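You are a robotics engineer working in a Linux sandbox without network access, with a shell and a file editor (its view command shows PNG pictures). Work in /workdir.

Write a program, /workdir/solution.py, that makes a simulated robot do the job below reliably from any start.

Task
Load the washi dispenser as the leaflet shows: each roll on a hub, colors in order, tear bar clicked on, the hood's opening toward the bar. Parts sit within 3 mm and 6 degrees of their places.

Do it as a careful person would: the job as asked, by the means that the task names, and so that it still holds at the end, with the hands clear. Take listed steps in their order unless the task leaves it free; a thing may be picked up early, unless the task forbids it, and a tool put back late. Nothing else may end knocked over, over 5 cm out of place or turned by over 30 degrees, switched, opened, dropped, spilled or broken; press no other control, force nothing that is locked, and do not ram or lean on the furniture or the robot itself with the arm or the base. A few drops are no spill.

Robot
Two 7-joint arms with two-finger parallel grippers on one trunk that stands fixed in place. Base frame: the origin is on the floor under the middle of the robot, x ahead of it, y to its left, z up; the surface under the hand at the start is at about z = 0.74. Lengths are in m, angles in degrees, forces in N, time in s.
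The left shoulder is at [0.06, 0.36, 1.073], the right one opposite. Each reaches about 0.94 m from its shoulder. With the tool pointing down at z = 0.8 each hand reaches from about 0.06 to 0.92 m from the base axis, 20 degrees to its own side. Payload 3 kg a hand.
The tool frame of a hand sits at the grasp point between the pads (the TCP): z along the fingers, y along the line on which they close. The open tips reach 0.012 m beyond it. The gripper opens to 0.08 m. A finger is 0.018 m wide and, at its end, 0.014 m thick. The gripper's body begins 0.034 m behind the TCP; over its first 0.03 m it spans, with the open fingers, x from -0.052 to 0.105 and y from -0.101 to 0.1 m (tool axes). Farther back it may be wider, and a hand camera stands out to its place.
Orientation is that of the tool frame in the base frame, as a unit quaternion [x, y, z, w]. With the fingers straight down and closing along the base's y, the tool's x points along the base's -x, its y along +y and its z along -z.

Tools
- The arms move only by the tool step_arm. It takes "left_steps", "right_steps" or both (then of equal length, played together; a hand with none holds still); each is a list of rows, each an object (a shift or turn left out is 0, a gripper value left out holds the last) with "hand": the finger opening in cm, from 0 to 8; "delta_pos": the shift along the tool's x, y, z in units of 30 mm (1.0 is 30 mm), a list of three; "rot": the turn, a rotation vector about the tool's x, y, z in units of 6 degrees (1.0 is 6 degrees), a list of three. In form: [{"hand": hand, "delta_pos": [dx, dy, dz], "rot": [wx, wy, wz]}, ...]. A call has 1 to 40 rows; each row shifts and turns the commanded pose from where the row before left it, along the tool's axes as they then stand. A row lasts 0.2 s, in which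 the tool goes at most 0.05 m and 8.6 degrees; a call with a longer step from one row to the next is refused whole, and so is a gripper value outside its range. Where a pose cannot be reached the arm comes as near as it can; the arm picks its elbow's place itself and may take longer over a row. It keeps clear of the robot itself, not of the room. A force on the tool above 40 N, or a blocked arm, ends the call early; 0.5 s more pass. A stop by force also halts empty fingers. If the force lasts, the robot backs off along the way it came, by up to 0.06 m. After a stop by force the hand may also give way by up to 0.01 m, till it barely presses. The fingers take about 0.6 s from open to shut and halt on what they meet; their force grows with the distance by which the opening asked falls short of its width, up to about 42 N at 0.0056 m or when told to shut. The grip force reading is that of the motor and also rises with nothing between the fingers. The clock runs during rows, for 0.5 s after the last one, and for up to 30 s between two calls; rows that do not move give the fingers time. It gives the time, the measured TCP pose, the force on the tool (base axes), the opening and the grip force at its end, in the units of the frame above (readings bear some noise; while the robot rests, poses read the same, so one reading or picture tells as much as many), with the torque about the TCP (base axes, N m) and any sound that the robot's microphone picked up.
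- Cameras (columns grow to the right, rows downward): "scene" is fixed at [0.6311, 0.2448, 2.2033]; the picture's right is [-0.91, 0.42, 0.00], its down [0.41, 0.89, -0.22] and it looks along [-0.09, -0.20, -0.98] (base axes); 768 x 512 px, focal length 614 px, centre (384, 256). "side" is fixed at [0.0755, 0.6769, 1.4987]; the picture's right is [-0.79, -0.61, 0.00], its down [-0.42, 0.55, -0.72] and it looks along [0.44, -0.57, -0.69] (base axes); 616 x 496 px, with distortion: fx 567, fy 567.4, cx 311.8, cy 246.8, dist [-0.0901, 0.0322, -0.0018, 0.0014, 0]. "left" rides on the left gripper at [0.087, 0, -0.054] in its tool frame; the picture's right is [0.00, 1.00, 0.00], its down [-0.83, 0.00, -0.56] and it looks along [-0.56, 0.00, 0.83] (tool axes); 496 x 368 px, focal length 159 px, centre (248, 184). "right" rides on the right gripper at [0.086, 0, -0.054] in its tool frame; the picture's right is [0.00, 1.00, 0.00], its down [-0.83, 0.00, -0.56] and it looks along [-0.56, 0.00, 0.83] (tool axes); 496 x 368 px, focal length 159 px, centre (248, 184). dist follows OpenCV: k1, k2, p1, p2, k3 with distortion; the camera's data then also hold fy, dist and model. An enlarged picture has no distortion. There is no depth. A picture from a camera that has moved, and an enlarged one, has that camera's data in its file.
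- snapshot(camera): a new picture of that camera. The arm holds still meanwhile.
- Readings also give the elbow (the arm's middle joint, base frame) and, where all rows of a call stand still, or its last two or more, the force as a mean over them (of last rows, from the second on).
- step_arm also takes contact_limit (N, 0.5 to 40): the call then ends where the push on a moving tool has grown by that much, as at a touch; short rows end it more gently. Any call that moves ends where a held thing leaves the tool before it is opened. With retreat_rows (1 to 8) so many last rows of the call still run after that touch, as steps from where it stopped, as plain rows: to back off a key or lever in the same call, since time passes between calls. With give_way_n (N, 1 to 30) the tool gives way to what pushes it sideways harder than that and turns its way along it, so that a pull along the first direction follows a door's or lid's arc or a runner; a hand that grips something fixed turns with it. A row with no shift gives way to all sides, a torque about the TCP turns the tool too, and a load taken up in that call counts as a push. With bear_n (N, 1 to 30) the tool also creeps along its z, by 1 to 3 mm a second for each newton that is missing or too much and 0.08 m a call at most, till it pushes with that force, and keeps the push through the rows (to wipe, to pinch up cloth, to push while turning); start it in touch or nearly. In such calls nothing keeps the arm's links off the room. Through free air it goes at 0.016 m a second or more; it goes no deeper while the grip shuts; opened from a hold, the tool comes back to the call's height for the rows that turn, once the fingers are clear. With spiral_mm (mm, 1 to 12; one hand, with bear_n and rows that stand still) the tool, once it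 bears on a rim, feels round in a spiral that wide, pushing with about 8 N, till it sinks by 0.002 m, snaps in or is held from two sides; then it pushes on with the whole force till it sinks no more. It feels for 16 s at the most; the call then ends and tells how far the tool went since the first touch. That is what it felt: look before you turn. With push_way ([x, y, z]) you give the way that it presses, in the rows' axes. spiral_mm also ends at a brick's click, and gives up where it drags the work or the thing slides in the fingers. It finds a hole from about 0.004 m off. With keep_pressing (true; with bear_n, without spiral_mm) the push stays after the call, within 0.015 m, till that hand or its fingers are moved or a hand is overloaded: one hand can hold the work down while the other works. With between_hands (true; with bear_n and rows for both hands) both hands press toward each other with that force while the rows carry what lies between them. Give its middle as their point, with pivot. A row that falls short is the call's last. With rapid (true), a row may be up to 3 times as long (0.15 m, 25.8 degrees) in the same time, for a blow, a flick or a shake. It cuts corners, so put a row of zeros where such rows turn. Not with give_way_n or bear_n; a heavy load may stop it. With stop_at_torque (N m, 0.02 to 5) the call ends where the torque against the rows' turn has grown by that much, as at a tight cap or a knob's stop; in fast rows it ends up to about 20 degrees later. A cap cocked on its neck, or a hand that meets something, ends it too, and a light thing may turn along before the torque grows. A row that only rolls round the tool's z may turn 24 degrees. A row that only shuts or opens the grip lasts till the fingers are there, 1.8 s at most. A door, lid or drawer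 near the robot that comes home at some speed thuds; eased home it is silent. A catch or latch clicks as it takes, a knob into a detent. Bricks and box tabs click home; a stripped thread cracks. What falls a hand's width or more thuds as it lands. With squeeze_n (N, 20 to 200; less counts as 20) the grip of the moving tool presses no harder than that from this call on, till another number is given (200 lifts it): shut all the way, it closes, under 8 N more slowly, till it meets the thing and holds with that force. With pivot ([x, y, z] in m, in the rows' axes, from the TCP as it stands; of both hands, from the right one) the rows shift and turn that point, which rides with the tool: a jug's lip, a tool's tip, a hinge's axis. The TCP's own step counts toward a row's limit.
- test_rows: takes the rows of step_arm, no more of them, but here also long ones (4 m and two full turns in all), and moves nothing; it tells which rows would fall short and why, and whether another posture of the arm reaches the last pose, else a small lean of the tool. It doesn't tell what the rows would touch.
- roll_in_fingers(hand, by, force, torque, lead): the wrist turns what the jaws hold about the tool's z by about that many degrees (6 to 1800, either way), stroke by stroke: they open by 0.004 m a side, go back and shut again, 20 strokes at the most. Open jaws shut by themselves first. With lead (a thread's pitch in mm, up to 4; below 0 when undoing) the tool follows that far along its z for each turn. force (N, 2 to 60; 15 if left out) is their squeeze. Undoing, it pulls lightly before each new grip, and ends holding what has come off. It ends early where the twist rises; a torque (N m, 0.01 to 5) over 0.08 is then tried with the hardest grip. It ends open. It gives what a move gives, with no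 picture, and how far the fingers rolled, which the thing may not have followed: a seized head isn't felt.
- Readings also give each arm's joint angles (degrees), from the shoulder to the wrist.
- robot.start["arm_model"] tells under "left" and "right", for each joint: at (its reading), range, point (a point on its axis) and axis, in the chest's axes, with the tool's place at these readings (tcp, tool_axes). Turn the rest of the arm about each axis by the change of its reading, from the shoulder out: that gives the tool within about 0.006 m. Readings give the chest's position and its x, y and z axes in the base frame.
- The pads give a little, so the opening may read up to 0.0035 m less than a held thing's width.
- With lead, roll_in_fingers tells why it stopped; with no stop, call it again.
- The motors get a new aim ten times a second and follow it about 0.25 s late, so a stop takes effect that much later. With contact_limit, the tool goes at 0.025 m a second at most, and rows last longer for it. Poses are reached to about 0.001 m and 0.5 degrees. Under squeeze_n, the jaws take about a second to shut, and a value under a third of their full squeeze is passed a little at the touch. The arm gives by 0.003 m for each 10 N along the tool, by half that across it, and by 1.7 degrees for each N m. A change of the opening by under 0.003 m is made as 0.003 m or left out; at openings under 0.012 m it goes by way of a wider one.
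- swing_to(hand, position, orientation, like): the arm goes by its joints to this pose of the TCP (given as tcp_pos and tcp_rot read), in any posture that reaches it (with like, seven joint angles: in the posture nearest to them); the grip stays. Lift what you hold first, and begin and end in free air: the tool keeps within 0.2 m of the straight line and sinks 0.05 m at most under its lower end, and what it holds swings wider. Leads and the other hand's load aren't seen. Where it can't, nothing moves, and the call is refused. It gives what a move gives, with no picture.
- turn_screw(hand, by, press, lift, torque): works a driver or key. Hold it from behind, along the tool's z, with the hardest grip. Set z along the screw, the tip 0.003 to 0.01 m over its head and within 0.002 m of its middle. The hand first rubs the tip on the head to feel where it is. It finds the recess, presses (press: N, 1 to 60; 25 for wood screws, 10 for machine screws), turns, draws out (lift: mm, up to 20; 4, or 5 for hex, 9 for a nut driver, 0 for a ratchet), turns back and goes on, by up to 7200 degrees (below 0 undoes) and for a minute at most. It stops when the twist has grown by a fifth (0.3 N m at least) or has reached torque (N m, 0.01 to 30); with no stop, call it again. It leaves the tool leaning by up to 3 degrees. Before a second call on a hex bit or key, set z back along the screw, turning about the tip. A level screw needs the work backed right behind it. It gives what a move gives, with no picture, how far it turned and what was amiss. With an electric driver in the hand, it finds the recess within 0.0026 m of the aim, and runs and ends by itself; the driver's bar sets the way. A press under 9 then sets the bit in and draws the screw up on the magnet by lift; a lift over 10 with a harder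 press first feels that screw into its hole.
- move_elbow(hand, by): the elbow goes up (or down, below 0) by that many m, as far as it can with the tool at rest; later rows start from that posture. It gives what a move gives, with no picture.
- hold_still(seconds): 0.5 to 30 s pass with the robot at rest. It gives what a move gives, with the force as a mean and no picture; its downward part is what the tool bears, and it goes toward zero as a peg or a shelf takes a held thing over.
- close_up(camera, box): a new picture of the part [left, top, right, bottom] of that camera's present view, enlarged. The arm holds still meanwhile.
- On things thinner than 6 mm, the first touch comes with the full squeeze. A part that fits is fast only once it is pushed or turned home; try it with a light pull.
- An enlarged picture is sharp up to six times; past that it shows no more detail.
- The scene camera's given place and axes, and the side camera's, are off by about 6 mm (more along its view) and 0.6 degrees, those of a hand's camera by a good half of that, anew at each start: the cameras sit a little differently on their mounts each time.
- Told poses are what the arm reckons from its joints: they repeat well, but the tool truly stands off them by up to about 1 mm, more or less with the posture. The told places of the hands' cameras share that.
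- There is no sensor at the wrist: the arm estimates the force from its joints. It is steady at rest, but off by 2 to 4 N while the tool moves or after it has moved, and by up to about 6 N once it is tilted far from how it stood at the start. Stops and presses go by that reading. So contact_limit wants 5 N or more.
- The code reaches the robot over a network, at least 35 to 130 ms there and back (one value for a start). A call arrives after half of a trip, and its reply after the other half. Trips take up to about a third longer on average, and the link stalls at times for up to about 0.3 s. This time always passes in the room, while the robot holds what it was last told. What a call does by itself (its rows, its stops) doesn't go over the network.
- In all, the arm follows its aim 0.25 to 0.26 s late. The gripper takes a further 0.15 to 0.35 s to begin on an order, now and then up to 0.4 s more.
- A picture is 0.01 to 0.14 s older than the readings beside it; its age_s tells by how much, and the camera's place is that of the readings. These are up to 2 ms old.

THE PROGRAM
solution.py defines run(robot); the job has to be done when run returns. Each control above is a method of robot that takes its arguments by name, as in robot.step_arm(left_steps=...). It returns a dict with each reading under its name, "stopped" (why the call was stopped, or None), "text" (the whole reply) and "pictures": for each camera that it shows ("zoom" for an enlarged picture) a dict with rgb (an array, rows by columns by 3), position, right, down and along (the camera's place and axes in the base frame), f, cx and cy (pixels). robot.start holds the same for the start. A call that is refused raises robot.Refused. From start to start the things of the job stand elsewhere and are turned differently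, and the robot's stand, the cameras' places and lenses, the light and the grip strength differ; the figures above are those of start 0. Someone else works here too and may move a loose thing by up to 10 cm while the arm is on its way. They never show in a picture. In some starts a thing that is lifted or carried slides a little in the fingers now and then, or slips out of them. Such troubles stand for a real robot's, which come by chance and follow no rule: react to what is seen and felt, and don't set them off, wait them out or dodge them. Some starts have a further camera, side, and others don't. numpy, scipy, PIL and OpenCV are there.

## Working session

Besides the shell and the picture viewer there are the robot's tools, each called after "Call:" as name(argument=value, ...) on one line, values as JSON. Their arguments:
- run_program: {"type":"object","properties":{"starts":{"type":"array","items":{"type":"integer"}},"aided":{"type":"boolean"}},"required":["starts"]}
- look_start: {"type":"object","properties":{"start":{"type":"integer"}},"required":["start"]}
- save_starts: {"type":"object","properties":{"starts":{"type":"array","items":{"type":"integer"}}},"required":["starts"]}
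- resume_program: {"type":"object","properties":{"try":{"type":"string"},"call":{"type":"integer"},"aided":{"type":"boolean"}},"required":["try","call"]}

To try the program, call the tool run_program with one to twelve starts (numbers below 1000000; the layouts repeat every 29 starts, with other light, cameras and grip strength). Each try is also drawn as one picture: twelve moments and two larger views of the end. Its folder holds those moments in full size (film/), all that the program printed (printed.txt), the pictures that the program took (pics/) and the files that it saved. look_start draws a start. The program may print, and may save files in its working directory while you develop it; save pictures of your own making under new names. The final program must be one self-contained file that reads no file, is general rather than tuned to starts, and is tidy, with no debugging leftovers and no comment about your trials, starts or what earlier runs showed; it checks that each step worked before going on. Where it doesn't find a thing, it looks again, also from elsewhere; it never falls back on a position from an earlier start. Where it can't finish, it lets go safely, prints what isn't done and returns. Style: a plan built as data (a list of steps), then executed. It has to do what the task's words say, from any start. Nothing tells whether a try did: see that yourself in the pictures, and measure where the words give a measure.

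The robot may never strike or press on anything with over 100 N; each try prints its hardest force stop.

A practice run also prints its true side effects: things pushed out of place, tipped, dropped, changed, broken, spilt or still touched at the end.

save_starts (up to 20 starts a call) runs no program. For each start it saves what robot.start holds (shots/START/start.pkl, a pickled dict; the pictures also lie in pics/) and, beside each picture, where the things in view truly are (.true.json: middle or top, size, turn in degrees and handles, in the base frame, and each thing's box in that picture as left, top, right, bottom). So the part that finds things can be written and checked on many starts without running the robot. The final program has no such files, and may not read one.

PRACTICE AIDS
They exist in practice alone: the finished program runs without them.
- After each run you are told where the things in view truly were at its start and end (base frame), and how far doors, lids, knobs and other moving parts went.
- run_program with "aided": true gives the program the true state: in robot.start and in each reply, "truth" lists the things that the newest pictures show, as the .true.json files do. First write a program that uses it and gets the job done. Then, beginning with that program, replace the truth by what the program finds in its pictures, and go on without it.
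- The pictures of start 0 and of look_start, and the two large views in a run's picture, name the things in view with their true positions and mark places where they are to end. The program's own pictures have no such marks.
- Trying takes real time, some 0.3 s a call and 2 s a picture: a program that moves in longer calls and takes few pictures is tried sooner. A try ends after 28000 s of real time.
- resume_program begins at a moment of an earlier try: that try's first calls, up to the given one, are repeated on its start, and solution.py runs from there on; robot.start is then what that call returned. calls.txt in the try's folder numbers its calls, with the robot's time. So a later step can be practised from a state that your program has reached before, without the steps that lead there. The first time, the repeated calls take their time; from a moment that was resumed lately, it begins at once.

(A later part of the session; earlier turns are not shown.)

```bash
cd /workdir; ls -la . src dev runs | head -100; cat src/a_geometry.py src/b_shapes.py
```

```text
.:
total 56
drwxr-xr-x  8 agent agent  4096 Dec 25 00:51 .
drwxr-xr-x 22 root  root   4096 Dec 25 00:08 ..
drwxr-xr-x  2 agent agent  4096 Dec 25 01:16 dev
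-rw-r--r--  1 agent agent   693 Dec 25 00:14 dump.py
-rw-r--r--  1 agent agent   749 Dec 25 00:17 mont.py
drwxr-xr-x  2 agent agent  4096 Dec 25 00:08 pics
drwxr-xr-x 26 agent agent  4096 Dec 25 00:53 runs
drwxr-xr-x 31 agent agent  4096 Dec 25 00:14 shots
-rw-r--r--  1 agent agent 13885 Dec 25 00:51 solution.py
drwxr-xr-x  2 agent agent  4096 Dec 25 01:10 src
drwxr-xr-x  3 agent agent  4096 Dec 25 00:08 start0

dev:
total 112
drwxr-xr-x 2 agent agent  4096 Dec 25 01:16 .
drwxr-xr-x 8 agent agent  4096 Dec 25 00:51 ..
-rw-r--r-- 1 agent agent 33705 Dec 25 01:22 _all.py
-rw-r--r-- 1 agent agent  3404 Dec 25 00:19 base.py
-rw-r--r-- 1 agent agent  1616 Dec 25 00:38 basem.py
-rw-r--r-- 1 agent agent  9345 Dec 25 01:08 cal.pkl
-rw-r--r-- 1 agent agent  1269 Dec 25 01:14 cal.py
-rw-r--r-- 1 agent agent  3393 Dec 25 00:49 collect.py
-rw-r--r-- 1 agent agent   977 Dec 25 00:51 data.py
-rw-r--r-- 1 agent agent  3799 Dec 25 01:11 dims.py
-rw-r--r-- 1 agent agent  4756 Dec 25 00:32 fitdev.py
-rw-r--r-- 1 agent agent  4658 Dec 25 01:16 fix.pkl
-rw-r--r-- 1 agent agent   826 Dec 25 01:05 lib.py
-rw-r--r-- 1 agent agent   715 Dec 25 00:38 p3.pkl
-rw-r--r-- 1 agent agent  2458 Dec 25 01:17 parts.py
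-rw-r--r-- 1 agent agent  1369 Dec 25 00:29 util.py

runs:
total 104
drwxr-xr-x 26 agent agent 4096 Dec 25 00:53 .
drwxr-xr-x  8 agent agent 4096 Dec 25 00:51 ..
drwxr-xr-x  4 agent agent 4096 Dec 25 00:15 003_start4
drwxr-xr-x  4 agent agent 4096 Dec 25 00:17 004_start4
drwxr-xr-x  4 agent agent 4096 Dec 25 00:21 005_start4
drwxr-xr-x  4 agent agent 4096 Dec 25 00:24 006_start4
drwxr-xr-x  4 agent agent 4096 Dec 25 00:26 007_start4
drwxr-xr-x  4 agent agent 4096 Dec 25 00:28 008_start4
drwxr-xr-x  4 agent agent 4096 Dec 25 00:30 009_start4
drwxr-xr-x  4 agent agent 4096 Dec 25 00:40 010_start4
drwxr-xr-x  4 agent agent 4096 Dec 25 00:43 011_start4
drwxr-xr-x  4 agent agent 4096 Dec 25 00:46 012_start4
drwxr-xr-x  4 agent agent 4096 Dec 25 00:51 013_start12
drwxr-xr-x  4 agent agent 4096 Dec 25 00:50 013_start4
drwxr-xr-x  4 agent agent 4096 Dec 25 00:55 014_start15
drwxr-xr-x  4 agent agent 4096 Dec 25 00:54 014_start17
drwxr-xr-x  4 agent agent 4096 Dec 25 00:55 014_start19
drwxr-xr-x  4 agent agent 4096 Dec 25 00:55 014_start2
drwxr-xr-x  4 agent agent 4096 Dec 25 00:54 014_start21
drwxr-xr-x  4 agent agent 4096 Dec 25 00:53 014_start22
drwxr-xr-x  4 agent agent 4096 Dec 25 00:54 014_start23
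drwxr-xr-x  4 agent agent 4096 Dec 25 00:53 014_start24
drwxr-xr-x  4 agent agent 4096 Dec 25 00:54 014_start27
drwxr-xr-x  4 agent agent 4096 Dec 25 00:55 014_start3
drwxr-xr-x  4 agent agent 4096 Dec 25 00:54 014_start7
drwxr-xr-x  4 agent agent 4096 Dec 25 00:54 014_start9

src:
total 48
drwxr-xr-x 2 agent agent  4096 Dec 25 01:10 .
drwxr-xr-x 8 agent agent  4096 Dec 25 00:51 ..
-rw-r--r-- 1 agent agent  3237 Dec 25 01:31 a_geometry.py
-rw-r--r-- 1 agent agent  9697 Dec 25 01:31 b_shapes.py
-rw-r--r-- 1 agent agent 15043 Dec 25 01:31 c_vision.py
-rw-r--r-- 1 agent agent  7039 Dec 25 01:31 d_arm.py
"""Loads the washi dispenser as its leaflet shows.

Every part is found by fitting the edges of its known shape to the pictures of the two hand
cameras. Each roll gets its hub while it lies flat, is passed to the other hand to stand it
on edge, and is lowered into its bay; the tear bar and the hood follow.
Poses are 4 x 4 matrices in the robot's base frame, in metres; shapes are given in millimetres.
"""
import collections
import functools
import itertools

import cv2
import numpy as np
from numpy.lib.stride_tricks import sliding_window_view
from scipy.ndimage import median_filter
from scipy.optimize import linear_sum_assignment
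from scipy.spatial import ConvexHull
from scipy.spatial.transform import Rotation

MM = 0.001
TABLE_Z = 0.74
BOARD_Z = TABLE_Z + 9 * MM
UP = np.array([0.0, 0.0, 1.0])


class Trouble(Exception):
    """An action did not work out; the step is tried again after a new look."""


# ---------------------------------------------------------------- poses

def shift(x=0.0, y=0.0, z=0.0):
    pose = np.eye(4)
    pose[:3, 3] = x, y, z
    return pose


def spin(vector):
    """The turn by a rotation vector in radians."""
    pose = np.eye(4)
    pose[:3, :3] = Rotation.from_rotvec(vector).as_matrix()
    return pose


def turn(axis, degrees):
    return spin(np.radians(degrees) * np.eye(3)['xyz'.index(axis)])


def inverse(pose):
    return np.linalg.inv(pose)


def apply(pose, points):
    """Points carried by one pose, or by each pose of a stack."""
    points = np.asarray(points, float)
    origin = pose[..., :3, 3] if points.ndim == 1 else pose[..., None, :3, 3]
    return points @ np.swapaxes(pose[..., :3, :3], -1, -2) + origin


def unit(vectors):
    return vectors / np.maximum(np.linalg.norm(vectors, axis=-1, keepdims=True), 1e-12)


def wrap(degrees):
    return (degrees + 180) % 360 - 180


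def angle(a, b):
    return np.degrees(np.arccos(np.clip(np.sum(unit(a) * unit(b), axis=-1), -1, 1)))


def swing(a, b):
    """The shortest turn that takes direction a to direction b."""
    return spin(unit(np.cross(a, b)) * np.radians(angle(a, b)))


def apart(a, b):
    """Distance and angle between two poses."""
    turned = Rotation.from_matrix(a[:3, :3].T @ b[:3, :3]).magnitude()
    return np.linalg.norm(a[:3, 3] - b[:3, 3]), np.degrees(turned)


def moved(pose, change):
    """The pose shifted, and turned about its own origin, by six numbers in base axes."""
    result = spin(change[3:]) @ pose
    result[:3, 3] = pose[:3, 3] + change[:3]
    return result


def change_between(pose, goal):
    turned = Rotation.from_matrix(goal[:3, :3] @ pose[:3, :3].T).as_rotvec()
    return np.concatenate([goal[:3, 3] - pose[:3, 3], turned])


def heading(pose):
    return np.degrees(np.arctan2(pose[1, 0], pose[0, 0]))


def tilt(poses):
    return angle(poses[..., :3, 2], UP)


def on_board(pose):
    return shift(*pose[:2, 3], BOARD_Z) @ turn('z', heading(pose))


def raised(pose, height):
    return shift(z=height) @ pose


FINGERS_DOWN = turn('y', 180)


def tool_at(position, yaw=0.0, pitch=0.0):
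    """Fingers down with the camera looking along yaw; a pitch above zero lifts the camera."""
    return shift(*position) @ turn('z', yaw) @ turn('y', pitch) @ FINGERS_DOWN



# ---------------------------------------------------------------- shapes

def box(xs, ys, zs):
    return np.array(list(itertools.product(xs, ys, zs)), float)


def both(value):
    return -value, value


def ring(radius, z, x=0.0, y=0.0, sides=40):
    a = np.linspace(0, 2 * np.pi, sides + 1)
    return np.column_stack([x + radius * np.cos(a), y + radius * np.sin(a), np.full_like(a, z)])


def lathe(*profile, **place):
    """Corners of a turned solid, from (radius, z) pairs."""
    return np.vstack([ring(radius, z, **place)[1:] for radius, z in profile])


def frame(xs, ys, z):
    return box(xs, ys, [z])[[0, 1, 3, 2, 0]]


class Solids:
    """A union of convex solids, kept as the planes of their faces."""

    def __init__(self, solids):
        faces = [np.unique(ConvexHull(corners * MM).equations.round(6), axis=0) for corners in solids]
        self.starts = np.cumsum([0] + [len(planes) for planes in faces[:-1]])
        self.normals, self.offsets = np.vstack(faces)[:, :3], np.vstack(faces)[:, 3]
        self.corners = np.vstack(solids) * MM
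        self.low, self.high = self.corners.min(axis=0), self.corners.max(axis=0)
        self.middle = (self.low + self.high) / 2
        self.radius = np.linalg.norm(self.corners - self.middle, axis=1).max()

    def distance(self, points):
        """A lower bound of each point's distance; below zero inside."""
        return np.maximum.reduceat(points @ self.normals.T + self.offsets, self.starts, axis=-1).min(axis=-1)

    def hide(self, points, eye):
        """Tells which points a solid hides from the eye."""
        hidden, ways, way = np.zeros(len(points), bool), unit(points - eye), self.middle - eye
        near = np.linalg.norm(np.cross(ways, way), axis=1) < self.radius
        at_point = points[near] @ self.normals.T + self.offsets + 0.15 * MM
        at_eye = self.normals @ eye + self.offsets + 0.15 * MM
        rate = at_eye - at_point
        crossing = -at_point / np.where(rate == 0, 1e-12, rate)
        enters = np.maximum.reduceat(np.where(rate < 0, crossing, 0), self.starts, axis=-1)
        leaves = np.minimum.reduceat(np.where(rate >= 0, crossing, 2), self.starts, axis=-1)
        hidden[near] = ((enters < leaves) & (leaves < 1)).any(axis=-1)
        return hidden


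def edges_of(corners):
    """The edges of a convex solid: both ends and the normals of the two faces that meet there."""
    hull = ConvexHull(corners)
    for i, (triangle, neighbours) in enumerate(zip(hull.simplices, hull.neighbors)):
        for k, j in enumerate(neighbours):
            first, second = hull.equations[i, :3], hull.equations[j, :3]
            if j > i and first @ second < 0.9999:
                yield (*corners[np.delete(triangle, k)], first, second)


class Shape:
    """What a thing looks like (points along its edges) and the room it takes (its bulk)."""

    def __init__(self, solids, marks=(), bulk=None, step=2.5, turned=False):
        self.turned = turned
        self.solids = Solids(solids)
        self.bulk = Solids(bulk or solids)
        self.corners, self.middle, self.radius = self.bulk.corners, self.bulk.middle, self.bulk.radius
        edges = [edge for corners in solids for edge in edges_of(corners)]
        edges += [(a, b, np.zeros(3), np.zeros(3)) for line in marks for a, b in zip(line, line[1:])]
        samples, due = [], 0.0
        for a, b, first, second in edges:
            due += min(np.linalg.norm(np.subtract(b, a)) / step, 30)
            count, due = int(due), due % 1
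            samples += [[np.add(a, np.subtract(b, a) * (i + 0.5) / count) * MM,
                         unit(np.subtract(b, a, dtype=float)), first, second] for i in range(count)]
        samples = np.array(samples)
        points, _, first, second = np.swapaxes(samples, 0, 1)
        inside = [self.solids.distance(points + 0.1 * MM * way) < -0.01 * MM
                  for way in (first + second, first - second, second - first)]
        seam = ~inside[0] & (inside[1] | inside[2]) & (np.sum(first * second, axis=1) < 0.5)
        self.points, self.tangents, self.first, self.second = np.swapaxes(samples[~seam], 0, 1)
        self.sharp = np.sum(self.first * self.second, axis=1) < 0.7

    def outline(self, eye):
        """The edge points that can be seen from a place in the shape's own frame."""
        facing = [np.sum((eye - self.points) * normals, axis=1) >= 0 for normals in (self.first, self.second)]
        index = np.flatnonzero(np.where(self.sharp, facing[0] | facing[1], facing[0] != facing[1]))
        return index[~self.solids.hide(self.points[index], eye)]


BAY_PITCH, AXLE_Y, AXLE_Z, BAY_COUNT = 32.55, 8.2, 39.5, 5
PEG_X, RAIL_Y, RAIL_Z, PLATE_Z = 72.1, -37.0, 25.5, 11.0


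def base_shape():
    """Origin under the plate's middle, x along the row of bays, the tear bar's rail toward -y."""
    plate = box(both(96.9), both(45), (0, PLATE_Z))
    rail = box(both(81.9), np.add(RAIL_Y, both(5.8)), (PLATE_Z, RAIL_Z))
    horn = [(3.5, PLATE_Z), (18.0, PLATE_Z), (13.15, 44.8), (11.05, 48.8), (6.0, 48.8), (3.5, 44.8)]
    slot = np.add(AXLE_Y, both(3.5))
    posts = []
    for x in (np.arange(BAY_COUNT + 1) - BAY_COUNT / 2) * BAY_PITCH:
        xs = np.add(x, both(5.33))
        posts += [np.vstack([box(xs, [AXLE_Y + side * y], [z]) for y, z in horn]) for side in both(1)]
        posts += [box(xs, slot, (PLATE_Z, 36.5)), box(np.add(x, both(0.95)), slot, (36.5, 45.7))]
    lugs = [box((side * 79.5, side * 86.7), np.add(AXLE_Y, both(26.1)), (PLATE_Z, 18.6)) for side in both(1)]
    pegs = [lathe((2.5, RAIL_Z), (2.5, 31.7), (1.4, 33.7), x=x, y=RAIL_Y, sides=12) for x in both(PEG_X)]
    return Shape([plate, rail] + posts + lugs + pegs, bulk=[plate, rail, np.vstack(posts)] + pegs, step=3.0)


def hub_solids(lift=0.0):
    """Origin in the hub's middle, z along its axle toward the flange."""
    profiles = [[(17.55, 8.5), (17.55, 10.05)], [(13.4, -8), (14.57, -6.4), (14.57, 8.5)],
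                [(5.1, -10), (5.1, -8)], [(2.3, -14.5), (3, -13.7), (3, 13.7), (2.3, 14.5)]]
    return [lathe(*profile) + [0, 0, lift] for profile in profiles]


def roll_shape(hub_lift=None):
    """A roll about its middle, bare or with a hub whose middle lies that far above its own."""
    tape = lathe((23.05, -8.05), (23.05, 8.05))
    bulk = [lathe((23.5, -8), (23.5, 8), sides=12)]
    marks = [ring(radius, z) for radius in (14.9, 16.5) for z in both(8.05)]
    if hub_lift is None:
        return Shape([tape], marks, bulk, step=1.5, turned=True)
    return Shape([tape] + hub_solids(hub_lift), marks, bulk + [HUB_BULK + [0, 0, hub_lift]], step=1.5, turned=True)


def bar_shape():
    """Origin under the bar's middle, x along it."""
    body = box(both(82), both(6), (0, 9))
    ridge = np.vstack([box(both(66.2), both(3), [9]), box(both(66.2), [0], [12.3])])
    return Shape([body, ridge], [ring(2.95, z, x, sides=16) for x in both(PEG_X) for z in (0, 9)], step=0.6)


HOOD_X, HOOD_Y, HOOD_Z, HOOD_TOP = 90.5, 30.0, 57.0, 72.5


def hood_shape():
    """Origin under the hood's middle, x along it, the opening toward -y. Only its handle is opaque."""
    x, y, z = HOOD_X, HOOD_Y, HOOD_Z
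    handle = box(both(21.4), both(5.9), (z, HOOD_TOP))
    hem = [(78, -y, 0), (x, -y, 0), (x, y, 0), (-x, y, 0), (-x, -y, 0), (-78, -y, 0),
           (-78, -y, 33.8), (78, -y, 33.8), (78, -y, 0)]
    corners = [box([a], [b], (0, z)) for a in both(x) for b in both(y)]
    return Shape([handle], [frame(both(x), both(y), z), hem] + corners,
                 [handle, box(both(x), both(y), (0, z))], step=1.5)


def board_shape():
    """Origin in the middle of the board's top, x toward the robot's right, with its nests and rests."""
    slab = box(both(380), both(150), (-9, 0))
    nests = [box(np.add(x, both(15)), np.add(y, both(15)), (0, 9))
             for x, y in ((164, -96), (240, -96), (316, -96), (202, -26), (278, -26))]
    rests = [box(np.add(x, both(4.5)), np.add(80, both(20.5)), (0, 8)) for x in (201, 291)]
    return Shape([slab] + nests + rests, [frame(both(375), both(145), 0)], step=8.0)


def leaflet_shape():
    """Origin in the middle of the sheet's foot, x to the right, y up the sheet, z toward the reader."""
    sheet = box(both(210), (0, 297), (-1, 0))
    marks = [frame(both(200), (8, 269), 0), frame(both(200), (94.5, 181.5), 0)[1:], box([0], (8, 269), [0]),
             frame((26.5, 174), (11.5, 79.5), 0)] + [box([x], (94.5, 269), [0]) for x in both(100)]
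    stand = np.vstack([sheet, box(both(210), [100], [-175])])
    return Shape([sheet], marks, [stand], step=6.0)


@functools.lru_cache(maxsize=None)
def hand_shape(opening_mm):
    """The gripper in its tool frame: fingers, palm, cable box, camera and wrist."""
    inner = opening_mm / 2
    sections = ((9, 14, 12), (9, 14.5, -5), (10.5, 25, -21), (10.5, 26, -34))
    fingers = [np.vstack([box(both(x), (side * inner, side * (inner + y)), [z]) for x, y, z in pair])
               for side in both(1) for pair in (sections[:2], sections[1:])]
    palm, cable_box = box(both(23), both(103), (-34, -100)), box((-52, -20), both(16), (-45, -80))
    camera = np.vstack([box([x], both(23), [z]) for x, z in ((95, -47), (108, -68), (80, -95), (20, -100), (20, -75))])
    wrist = lathe((46, -105), (55, -230), sides=12)
    return Shape(fingers + [palm, cable_box, camera, wrist], [box([0], both(103), [-34])], step=7.0)


HUB_BULK = lathe((2.3, -14.5), (14.6, -7), (17.6, 8.5), (17.6, 10), (2.3, 14.5), sides=12)
HUB = Shape(hub_solids(), bulk=[HUB_BULK], step=1.5, turned=True)
ROLL, ROLL_ON_HUB, ROLL_WITH_HUB_UP = roll_shape(), roll_shape(-0.5), roll_shape(6.5)
BASE, BAR, HOOD, BOARD, LEAFLET = base_shape(), bar_shape(), hood_shape(), board_shape(), leaflet_shape()
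```

```bash
cd /workdir; cat src/c_vision.py src/d_arm.py
```

```text
# ---------------------------------------------------------------- fitting shapes to pictures

DIRECTIONS, PIXEL_NOISE = 8, 2.5
Fit = collections.namedtuple('Fit', 'pose share evidence')


def gradients(image, blur):
    smooth = cv2.GaussianBlur(np.float32(image), (0, 0), blur)
    return [cv2.Sobel(smooth, cv2.CV_32F, 1 - axis, axis, scale=1 / 8) for axis in (0, 1)]


def noise_floor(gx, gy):
    """The gradient at which an edge begins to stand out of the grain."""
    return max(2.5 * np.median(np.sqrt(np.sum(gx * gx + gy * gy, axis=-1))), 1.5)


def sample(image, pixels):
    x, y = np.float32(pixels[..., 0] - 0.5), np.float32(pixels[..., 1] - 0.5)
    return cv2.remap(image, x, y, cv2.INTER_LINEAR, borderMode=cv2.BORDER_REPLICATE)


class View:
    """A picture with the pose of its camera and the (shape, pose) pairs that may stand in its way."""

    def __init__(self, picture, correction, blockers=()):
        self.rgb = np.float32(picture['rgb'][..., :3])
        self.size = np.array(self.rgb.shape[1::-1], float)
        self.focal, self.centre = picture['f'], np.array([picture['cx'], picture['cy']])
        told = shift(*picture['position'])
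        axes = np.transpose([picture['right'], picture['down'], picture['along']])
        told[:3, :3] = Rotation.from_matrix(axes).as_matrix()
        self.pose = told @ correction
        self.eye = self.pose[:3, 3]
        self.blockers = list(blockers)
        self.gx, self.gy = gradients(self.rgb, 0.8)
        self.floor = noise_floor(self.gx, self.gy)

    def project(self, points):
        local = apply(inverse(self.pose), points)
        return self.centre + self.focal * local[..., :2] / np.maximum(local[..., 2:], 1e-3)

    def sees(self, points, blockers=()):
        pixels = self.project(points)
        seen = np.all((pixels > 3) & (pixels < self.size - 3), axis=-1)
        for shape, pose in self.blockers + list(blockers):
            back = inverse(pose)
            seen &= ~shape.solids.hide(apply(back, points), apply(back, self.eye))
        return seen

    def colours(self, points):
        return sample(self.rgb, self.project(points)[None])[0]

    def edges_near(self, points, tangents, reach):
        """For points of a model: the nearest like edge in the picture, its normal and its strength."""
        pixels = self.project(points)
        along = unit(self.project(points + 1e-4 * tangents) - pixels)
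        normals = along @ [[0, 1], [-1, 0]]
        spread = np.clip(reach * self.focal / np.linalg.norm(points - self.eye, axis=1), 1.5, 16)[:, None]
        widest = int(1.5 * spread.max()) + 1
        steps = np.arange(-widest, widest + 1)
        probes = pixels[:, None] + steps[:, None] * normals[:, None]
        gx, gy = sample(self.gx, probes), sample(self.gy, probes)
        across, aslant = (np.linalg.norm(gx * way[:, :1, None] + gy * way[:, 1:, None], axis=-1)
                          for way in (np.float32(normals), np.float32(along)))
        before, here, after = across[:, :-2], across[:, 1:-1], across[:, 2:]
        strength = here ** 2 / (here ** 2 + 6 * aslant[:, 1:-1] ** 2 + self.floor ** 2)
        strength *= (here >= before) & (here > after)
        offsets = steps[1:-1] + np.clip(0.5 * (before - after) / np.minimum(before - 2 * here + after, -1e-6), -1, 1)
        best = np.argmax(strength * here ** 0.25 * np.exp(-0.5 * (offsets / spread) ** 2), axis=1)
        rows = np.arange(len(points))
        return pixels + offsets[rows, best, None] * normals, normals, strength[rows, best]

    def match(self, points, tangents, reach):
        """For each point: the pixels it lies off its edge, their growth with its shift, and how well it agrees."""
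        if len(points) == 0:
            return np.zeros(0), np.zeros((0, 3)), np.zeros(0)
        found, normals, strength = self.edges_near(points, tangents, reach)
        misfit = np.sum((self.project(points) - found) * normals, axis=1)
        local = apply(inverse(self.pose), points)
        depth = np.maximum(local[:, 2:], 1e-3)
        slope = np.column_stack([normals, -np.sum(normals * local[:, :2] / depth, axis=1)]) * self.focal / depth
        allowed = np.maximum(0.5 * reach * np.linalg.norm(slope, axis=1), 0.7)
        return misfit, slope @ self.pose[:3, :3].T, strength / (1 + (misfit / allowed) ** 2) ** 2


class Chart:
    """A square of a picture as if seen from straight above, true for things at its centre's height."""

    def __init__(self, view, centre, half, cell):
        self.view, self.centre, self.cell = view, np.array(centre, float), cell
        self.count = int(half / cell)
        size = 2 * self.count + 1
        fine = (np.stack(np.meshgrid(*[np.arange(2 * size)] * 2), axis=-1) - 0.5) / 2
        self.rgb = cv2.resize(sample(view.rgb, view.project(self.places(fine))), (size, size),
                              interpolation=cv2.INTER_AREA)
        self.points = self.places(np.stack(np.meshgrid(*[np.arange(size)] * 2), axis=-1))
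        pixels = view.project(self.points)
        self.shown = np.all((pixels > 2) & (pixels < view.size - 2), axis=-1)

    def places(self, cells):
        flat = (cells - self.count) * self.cell
        return self.centre + np.concatenate([flat, 0 * flat[..., :1]], axis=-1)

    def cells(self, points):
        eye = self.view.eye
        stretch = (self.centre[2] - eye[2]) / np.minimum(points[..., 2:] - eye[2], -1e-3)
        return (eye + (points - eye) * stretch - self.centre)[..., :2] / self.cell + self.count

    def edge_maps(self):
        """For each direction, how near and how clear an edge of that direction is."""
        gx, gy = gradients(self.rgb, 0.6)
        floor = noise_floor(gx[self.shown], gy[self.shown]) if self.shown.any() else 1
        maps = []
        for a in np.arange(DIRECTIONS) * np.pi / DIRECTIONS:
            along, across = (np.sum((gx * np.cos(b) + gy * np.sin(b)) ** 2, axis=-1) for b in (a, a + np.pi / 2))
            strength = np.float32(across / (across + 6 * along + 4 * floor ** 2) * self.shown)
            maps.append(cv2.GaussianBlur(strength, (0, 0), 0.8))
        return np.array(maps)

    def votes(self, windows, shape, pose):
        """How well the shape's edges match the chart's, for each shift of the pose over its level."""
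        index = shape.outline(apply(inverse(pose), self.view.eye))
        total, span = len(index), windows.shape[-1] // 2
        index = index[np.linspace(0, total - 1, min(total, 200)).astype(int)]
        points = apply(pose, shape.points[index])
        cells = self.cells(points)
        way = self.cells(points + 1e-4 * shape.tangents[index] @ pose[:3, :3].T) - cells
        direction = np.round(np.arctan2(way[:, 1], way[:, 0]) / np.pi * DIRECTIONS).astype(int) % DIRECTIONS
        x, y = np.clip(np.round(cells).astype(int) - span, 0, windows.shape[1] - 1).T
        return windows[direction, y, x].sum(axis=0) * np.sqrt(total) / max(len(index), 1)


def slide(shape, views, guesses, reach, count):
    """Slides each guessed pose over its level, by up to the reach; gives the best matches."""
    cell = max(np.clip(shape.radius / 90, 0.6 * MM, 4 * MM), reach / 70)
    middles = apply(np.array(guesses), shape.middle)
    centre, span = middles.mean(axis=0), int(reach / cell)
    half = reach + 1.4 * shape.radius + np.abs(middles - centre).max() + 5 * cell
    charts = [Chart(view, centre, half, cell) for view in views]
    windows = [sliding_window_view(chart.edge_maps(), (2 * span + 1,) * 2, axis=(1, 2)) for chart in charts]
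    matches = []
    for pose in guesses:
        votes = sum(chart.votes(window, shape, pose) for chart, window in zip(charts, windows))
        row, column = np.unravel_index(np.argmax(votes), votes.shape)
        matches.append((votes[row, column], shift((column - span) * cell, (row - span) * cell) @ pose))
    return [pose for _, pose in sorted(matches, key=lambda match: -match[0])[:count]]


def stiffness(millimetres, degrees, axes=np.eye(4)):
    """The weight of a belief about a pose, from how far it may be off along and about the given axes."""
    spread = np.concatenate([np.broadcast_to(millimetres, 3) * MM, np.radians(np.broadcast_to(degrees, 3))])
    turned = np.kron(np.eye(2), axes[:3, :3])
    return turned @ np.diag(spread ** -2.0) @ turned.T


FLAT, LOOSE = stiffness((50, 50, 0.3), (0.1, 0.1, 20)), stiffness((30, 30, 5), 8)


def refine(shape, views, pose, belief, reach=2 * MM):
    """Draws a pose onto the edges in the views."""
    start, agreement = pose, []
    for width in np.concatenate([np.geomspace(reach, 0.8 * MM, 7), [0.8 * MM] * 3]):
        normal, pull, agreement = belief.copy(), belief @ change_between(pose, start), []
        for view in views:
            index = shape.outline(apply(inverse(pose), view.eye))
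            index = index[view.sees(apply(pose, shape.points[index]))]
            points = apply(pose, shape.points[index])
            misfit, slope, agrees = view.match(points, shape.tangents[index] @ pose[:3, :3].T, width)
            jacobian = np.hstack([slope, np.cross(points - pose[:3, 3], slope)])
            weighted = jacobian.T * agrees / PIXEL_NOISE ** 2
            normal += weighted @ jacobian
            pull -= weighted @ misfit
            agreement.extend(agrees)
        pose = moved(pose, 1.3 * np.linalg.solve(normal, pull))
    return Fit(pose, np.sum(agreement) / max(len(agreement), 60), np.sum(np.subtract(agreement, 0.15)))


def strongest(fits):
    return max(fits, key=lambda fit: fit.evidence)


def best_fit(shape, views, guesses, reach, belief=LOOSE, tries=4):
    """The best pose of a shape within reach of the guessed ones."""
    return strongest(refine(shape, views, pose, belief, max(2 * MM, shape.radius / 35))
                     for pose in slide(shape, views, guesses, reach, tries))


def search(shape, views, pose, millimetres, degrees, axes=None):
    """The best pose within so much of a rough one (degrees about its own or other axes): widely, then closely."""
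    axes = pose if axes is None else axes
    draws = np.random.default_rng(0).uniform(-1, 1, (120, 4))
    belief, fits, around = stiffness(millimetres, np.multiply(degrees, 0.6), axes), [], pose
    for scale in (1.0, 0.4):
        middle = shift(*apply(around, shape.middle))
        turns = scale * np.radians(degrees) * draws[:, 1:] @ axes[:3, :3].T
        guesses = [raised(middle @ spin(vector) @ inverse(middle) @ around, scale * millimetres * MM * height)
                   for height, vector in zip(draws[:, 0], turns)]
        fits.append(best_fit(shape, views, [around] + guesses, (3 + scale * millimetres) * MM, belief))
        around = fits[0].pose
    fit = strongest(fits)
    if shape.turned:
        fit.pose[:3, :3] = (swing(pose[:3, 2], fit.pose[:3, 2]) @ pose)[:3, :3]
    return fit


def calibrate(sightings):
    """How a camera sits on its mount, from (camera pose, seen pose) pairs of one thing lying on the board."""
    flat = on_board(sightings[0][1])
    normal, pull, weight = np.zeros((12, 12)), np.zeros(12), stiffness(0.3, 0.15)
    normal[:6, :6], normal[6:, 6:] = FLAT, stiffness((2.5, 2.5, 4), 0.3)
    for camera, seen in sightings:
        jacobian = np.hstack([np.eye(6), -np.kron(np.eye(2), camera[:3, :3])])
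        jacobian[:3, 9:] = -np.cross(camera[:3, :3].T, seen[:3, 3] - camera[:3, 3]).T
        normal += jacobian.T @ weight @ jacobian
        pull += jacobian.T @ weight @ change_between(flat, seen)
    change = np.linalg.solve(normal, pull)
    return moved(np.eye(4), change[6:]), moved(flat, change[:6])


# ---------------------------------------------------------------- colours

def table_colour(chart):
    """The colour of the table, which is the bright part of the chart."""
    colours = chart.rgb[chart.shown]
    light = colours.sum(axis=1)
    return np.median(colours[light >= np.percentile(light, 60)], axis=0)


def ramp(values, low, high):
    return np.clip((values - low) / (high - low), 0, 1)


def mintness(rgb):
    red, green, blue = np.moveaxis(rgb, -1, 0)
    return ramp((green - red) / (green + 0.2), 0.05, 0.2) * ramp(green / (blue + 0.05), 0.7, 0.85)


def vividness(rgb):
    return cv2.dilate(ramp(np.ptp(rgb, axis=-1), 0.38, 0.6), np.ones((5, 5)))


def whiteness(rgb):
    return ramp(rgb.min(axis=-1), 0.4, 0.8) * (0.4 + 0.6 * ramp(rgb[..., 2] - 0.5 * rgb[..., 0], 0.5, 0.7))


def oddness(rgb):
    """How much a spot that isn't wood differs from what lies around it, both ways."""
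    gaps = [np.linalg.norm(rgb - median_filter(rgb, size), axis=-1) for size in ((55, 1, 1), (1, 55, 1))]
    return ramp(np.minimum(*gaps), 0.04, 0.25) * ramp(rgb[..., 2] / (rgb[..., 0] + 0.01), 0.75, 0.9)


def hue(colours):
    """The hue, in degrees, of the more vivid half of these colours."""
    vivid = np.ptp(colours, axis=1)
    red, green, blue = np.median(colours[vivid >= np.median(vivid)], axis=0)
    return np.degrees(np.arctan2(np.sqrt(3) * (green - blue), 2 * red - green - blue))


def spots(chart, likeness, allowed, length, width, count):
    """Where a patch of this size stands out most in a likeness map: (strength, pose) each."""
    headings = np.arange(0, 180, 5 if length > 2 * width else 180)
    reach = int((length + width + 24) * MM / chart.cell / 2)
    x, y = np.meshgrid(*[np.arange(-reach, reach + 1) * chart.cell / MM] * 2)
    responses = []
    for a in np.radians(headings):
        beyond = np.maximum(np.abs(x * np.cos(a) + y * np.sin(a)) - length / 2,
                            np.abs(y * np.cos(a) - x * np.sin(a)) - width / 2)
        inner, outer = beyond < 0, (beyond > 3) & (beyond < 11)
        responses.append(cv2.filter2D(np.float32(likeness), -1, inner / inner.sum() - 0.7 * outer / outer.sum()))
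    strength, found = np.max(responses, axis=0) * allowed, []
    for _ in range(count):
        cell = np.unravel_index(np.argmax(strength), strength.shape)
        best = np.argmax([response[cell] for response in responses])
        found.append((strength[cell], shift(*chart.points[cell][:2]) @ turn('z', headings[best])))
        strength = strength * (np.linalg.norm(chart.points - chart.points[cell], axis=-1) > 0.028)
    return found


def holes_show(views, pose):
    """How clearly the tear bar's two dark holes show on the face that this pose has on top."""
    z = 9 if pose[2, 2] > 0 else 0
    contrasts = []
    for view, x in itertools.product(views, both(PEG_X)):
        hole, around = (apply(pose, ring(radius, z, x, sides=8) * MM) for radius in (1, 4.6))
        if view.sees(around).all():
            contrasts.append(1 - np.median(view.colours(hole)) / max(np.median(view.colours(around)), 1))
    return min(contrasts, default=0)


def hem_shows(view, pose, side):
    """How clearly the hood's long wall on this side shows a lower edge."""
    points = apply(pose, box(np.linspace(-68, 68, 60), [side * HOOD_Y], [0]) * MM)
    points = points[view.sees(points)]
    agrees = view.match(points, np.tile(pose[:3, 0], (len(points), 1)), 2.5 * MM)[2]
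    return agrees.mean() if len(agrees) > 20 else np.nan


# ---------------------------------------------------------------- arms

UPPER_ARM, FOREARM, FOREARM_BEND = 0.3266, 0.3928, np.radians(12.1)
WRIST_OFFSET, WRIST_TO_TCP = 0.088, 0.2104
TWIST_RANGE = (-209, 119)
ROW_SHIFT, ROW_TURN, MAX_ROWS = 0.03, 6.0, 40


class Arm:
    """One arm with its gripper and camera. Moves start from the measured pose."""

    def __init__(self, robot, side):
        self.robot, self.side = robot, side
        self.sign = 1 if side == 'left' else -1
        self.shoulder = np.add(robot.start['arm_model'][side]['point'][1], robot.start['chest position'])
        self.read(robot.start)
        self.lens = View(robot.start['pictures'][side], np.eye(4))
        self.mount = inverse(self.pose) @ self.lens.pose
        self.correction = np.eye(4)
        self.rest = tool_at([0.35, self.sign * 0.56, TABLE_Z + 0.31])
        self.load = self.grasp = None

    def read(self, reply):
        self.pose = shift(*reply[self.side + '_tcp_pos'])
        self.pose[:3, :3] = Rotation.from_quat(reply[self.side + '_tcp_rot']).as_matrix()
        self.width = reply[self.side + '_width']
        self.twist = reply[self.side + '_joint angles'][6]
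        self.stopped = reply.get('stopped')
        self.text = reply.get('text', '')

    def posture(self, poses):
        """With the elbow up: the reach to spare, the bend of the wrist and its last joint's angle."""
        x, y, z = (poses[..., :3, i] for i in range(3))
        knuckle = poses[..., :3, 3] - WRIST_TO_TCP * z
        forearm = knuckle - self.shoulder
        for _ in range(5):
            out = unit(forearm - np.sum(forearm * z, axis=-1, keepdims=True) * z)
            line = knuckle - WRIST_OFFSET * out - self.shoulder
            length = np.linalg.norm(line, axis=-1)
            cosine = (FOREARM ** 2 + length ** 2 - UPPER_ARM ** 2) / (2 * FOREARM * length)
            slope = np.arcsin(line[..., 2] / length) - np.arccos(np.clip(cosine, -1, 1)) - FOREARM_BEND
            forearm = unit(line * [1, 1, 0]) * np.cos(slope)[..., None] + UP * np.sin(slope)[..., None]
        twist = self.sign * np.degrees(np.arctan2(-np.sum(out * y, axis=-1), -np.sum(out * x, axis=-1)))
        middle = np.mean(TWIST_RANGE)
        return UPPER_ARM + FOREARM - length, angle(forearm, z), middle + wrap(twist - middle)

    def strain(self, poses):
        """The cost of holding the tool at these poses; infinite where they are out of reach."""
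        spare, bend, twist = self.posture(poses)
        slack = np.minimum(twist - TWIST_RANGE[0], TWIST_RANGE[1] - twist)
        cost = (np.clip(1 - spare / 0.05, 0, None) ** 2 * 4 + np.clip(1 - slack / 40, 0, None) ** 2 * 3
                + np.clip(1 - bend / 30, 0, None) ** 2 * 6)
        return np.where((spare > 0.003) & (slack > 6) & (bend > 8), cost, np.inf)

    def _angles(self, pose, twist=None):
        """A pose's lean, and its yaw wound the way that keeps the last joint within its range."""
        lean = swing(-UP, pose[:3, 2])
        yaw = heading(inverse(lean) @ pose @ FINGERS_DOWN)
        twist = self.posture(pose)[2] if twist is None else twist
        line = pose[:3, 3] - self.shoulder
        expected = self.sign * twist + np.degrees(np.arctan2(line[1], line[0]))
        return Rotation.from_matrix(lean[:3, :3]).as_rotvec(), expected + wrap(yaw - expected)

    def poses_along(self, path, step, swivel):
        poses = [self.pose]
        lean, yaw = self._angles(self.pose, self.twist)
        for goal in path:
            start = poses[-1]
            goal_lean, goal_yaw = self._angles(goal)
            distance, turned = apart(start, goal)
            if distance < 0.15 and turned < 20:
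                goal_yaw = yaw + wrap(goal_yaw - yaw)
            turned = np.hypot(goal_yaw - yaw, np.degrees(np.linalg.norm(goal_lean - lean))) * 1.1
            count = int(np.ceil(max(distance / step, turned / swivel, 1)))
            poses += [shift(*(start[:3, 3] + t * (goal[:3, 3] - start[:3, 3]))) @ spin(lean + t * (goal_lean - lean))
                      @ turn('z', yaw + t * (goal_yaw - yaw)) @ FINGERS_DOWN for t in np.arange(1, count + 1) / count]
            lean, yaw = goal_lean, goal_yaw
        return np.array(poses)

    def rows(self, path, step, swivel):
        poses = self.poses_along(path, step, swivel)
        return [{'delta_pos': (change[:3, 3] / ROW_SHIFT).tolist(),
                 'rot': (Rotation.from_matrix(change[:3, :3]).as_rotvec(degrees=True) / ROW_TURN).tolist()}
                for change in inverse(poses[:-1]) @ poses[1:]]

    def can_follow(self, path):
        try:
            reply = self.robot.test_rows(**{self.side + '_steps': self.rows(path, 0.2, 30)[:MAX_ROWS]})
        except self.robot.Refused:
            return False
        return 'every row is in reach' in reply['text']

    def send(self, rows, **options):
        for first in range(0, len(rows), MAX_ROWS):
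            self.read(self.robot.step_arm(**{self.side + '_steps': rows[first:first + MAX_ROWS]}, **options))
            if self.stopped:
                break

    def move(self, *path, opening=None):
        """Goes along the path through free air, more gently with a load."""
        rows = self.rows(path, 0.03 if self.load else 0.045, 8.0)
        if opening is not None:
            rows[0]['hand'] = 100 * opening
        self.send(rows)
        distance, turned = apart(self.pose, path[-1])
        if self.stopped or distance > 0.02 or turned > 5:
            raise Trouble(f'the {self.side} arm did not get where it was sent ({self.stopped})')

    def settle(self, goal, within=0.4 * MM):
        """Closes in on a pose nearby."""
        for _ in range(3):
            distance, turned = apart(self.pose, goal)
            if distance > within or turned > 0.35:
                self.move(goal)

    def feel(self, goal, force=8.0, step=0.005):
        """Goes slowly toward the goal until it touches something; tells how far short it ended."""
        self.send(self.rows([goal], step, 3.0), contact_limit=force)
        return apart(self.pose, goal)[0]

    def grip(self, opening, force=200):
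        self.send([{'hand': 100 * opening}], squeeze_n=force)
        return self.width

    def solid(self):
        return hand_shape(round(self.width / MM)), self.pose

    def look(self, points=None, blockers=()):
        """A view from the hand camera, enlarged to show the given points."""
        size = self.lens.size
        seen = np.array([[0, 0], size])
        if points is not None:
            camera = self.pose @ self.mount @ self.correction
            seen = np.clip(self.lens.project(apply(self.lens.pose @ inverse(camera), points)), 0, size)
        half = size / 2 * np.clip(np.max(np.ptp(seen, axis=0) / size), 1 / 6, 1)
        middle = np.clip((seen.min(axis=0) + seen.max(axis=0)) / 2, half, size - half)
        reply = self.robot.close_up(camera=self.side, box=np.concatenate([middle - half, middle + half]).tolist())
        return View(reply['pictures']['zoom'], self.correction, [self.solid(), *blockers])
```

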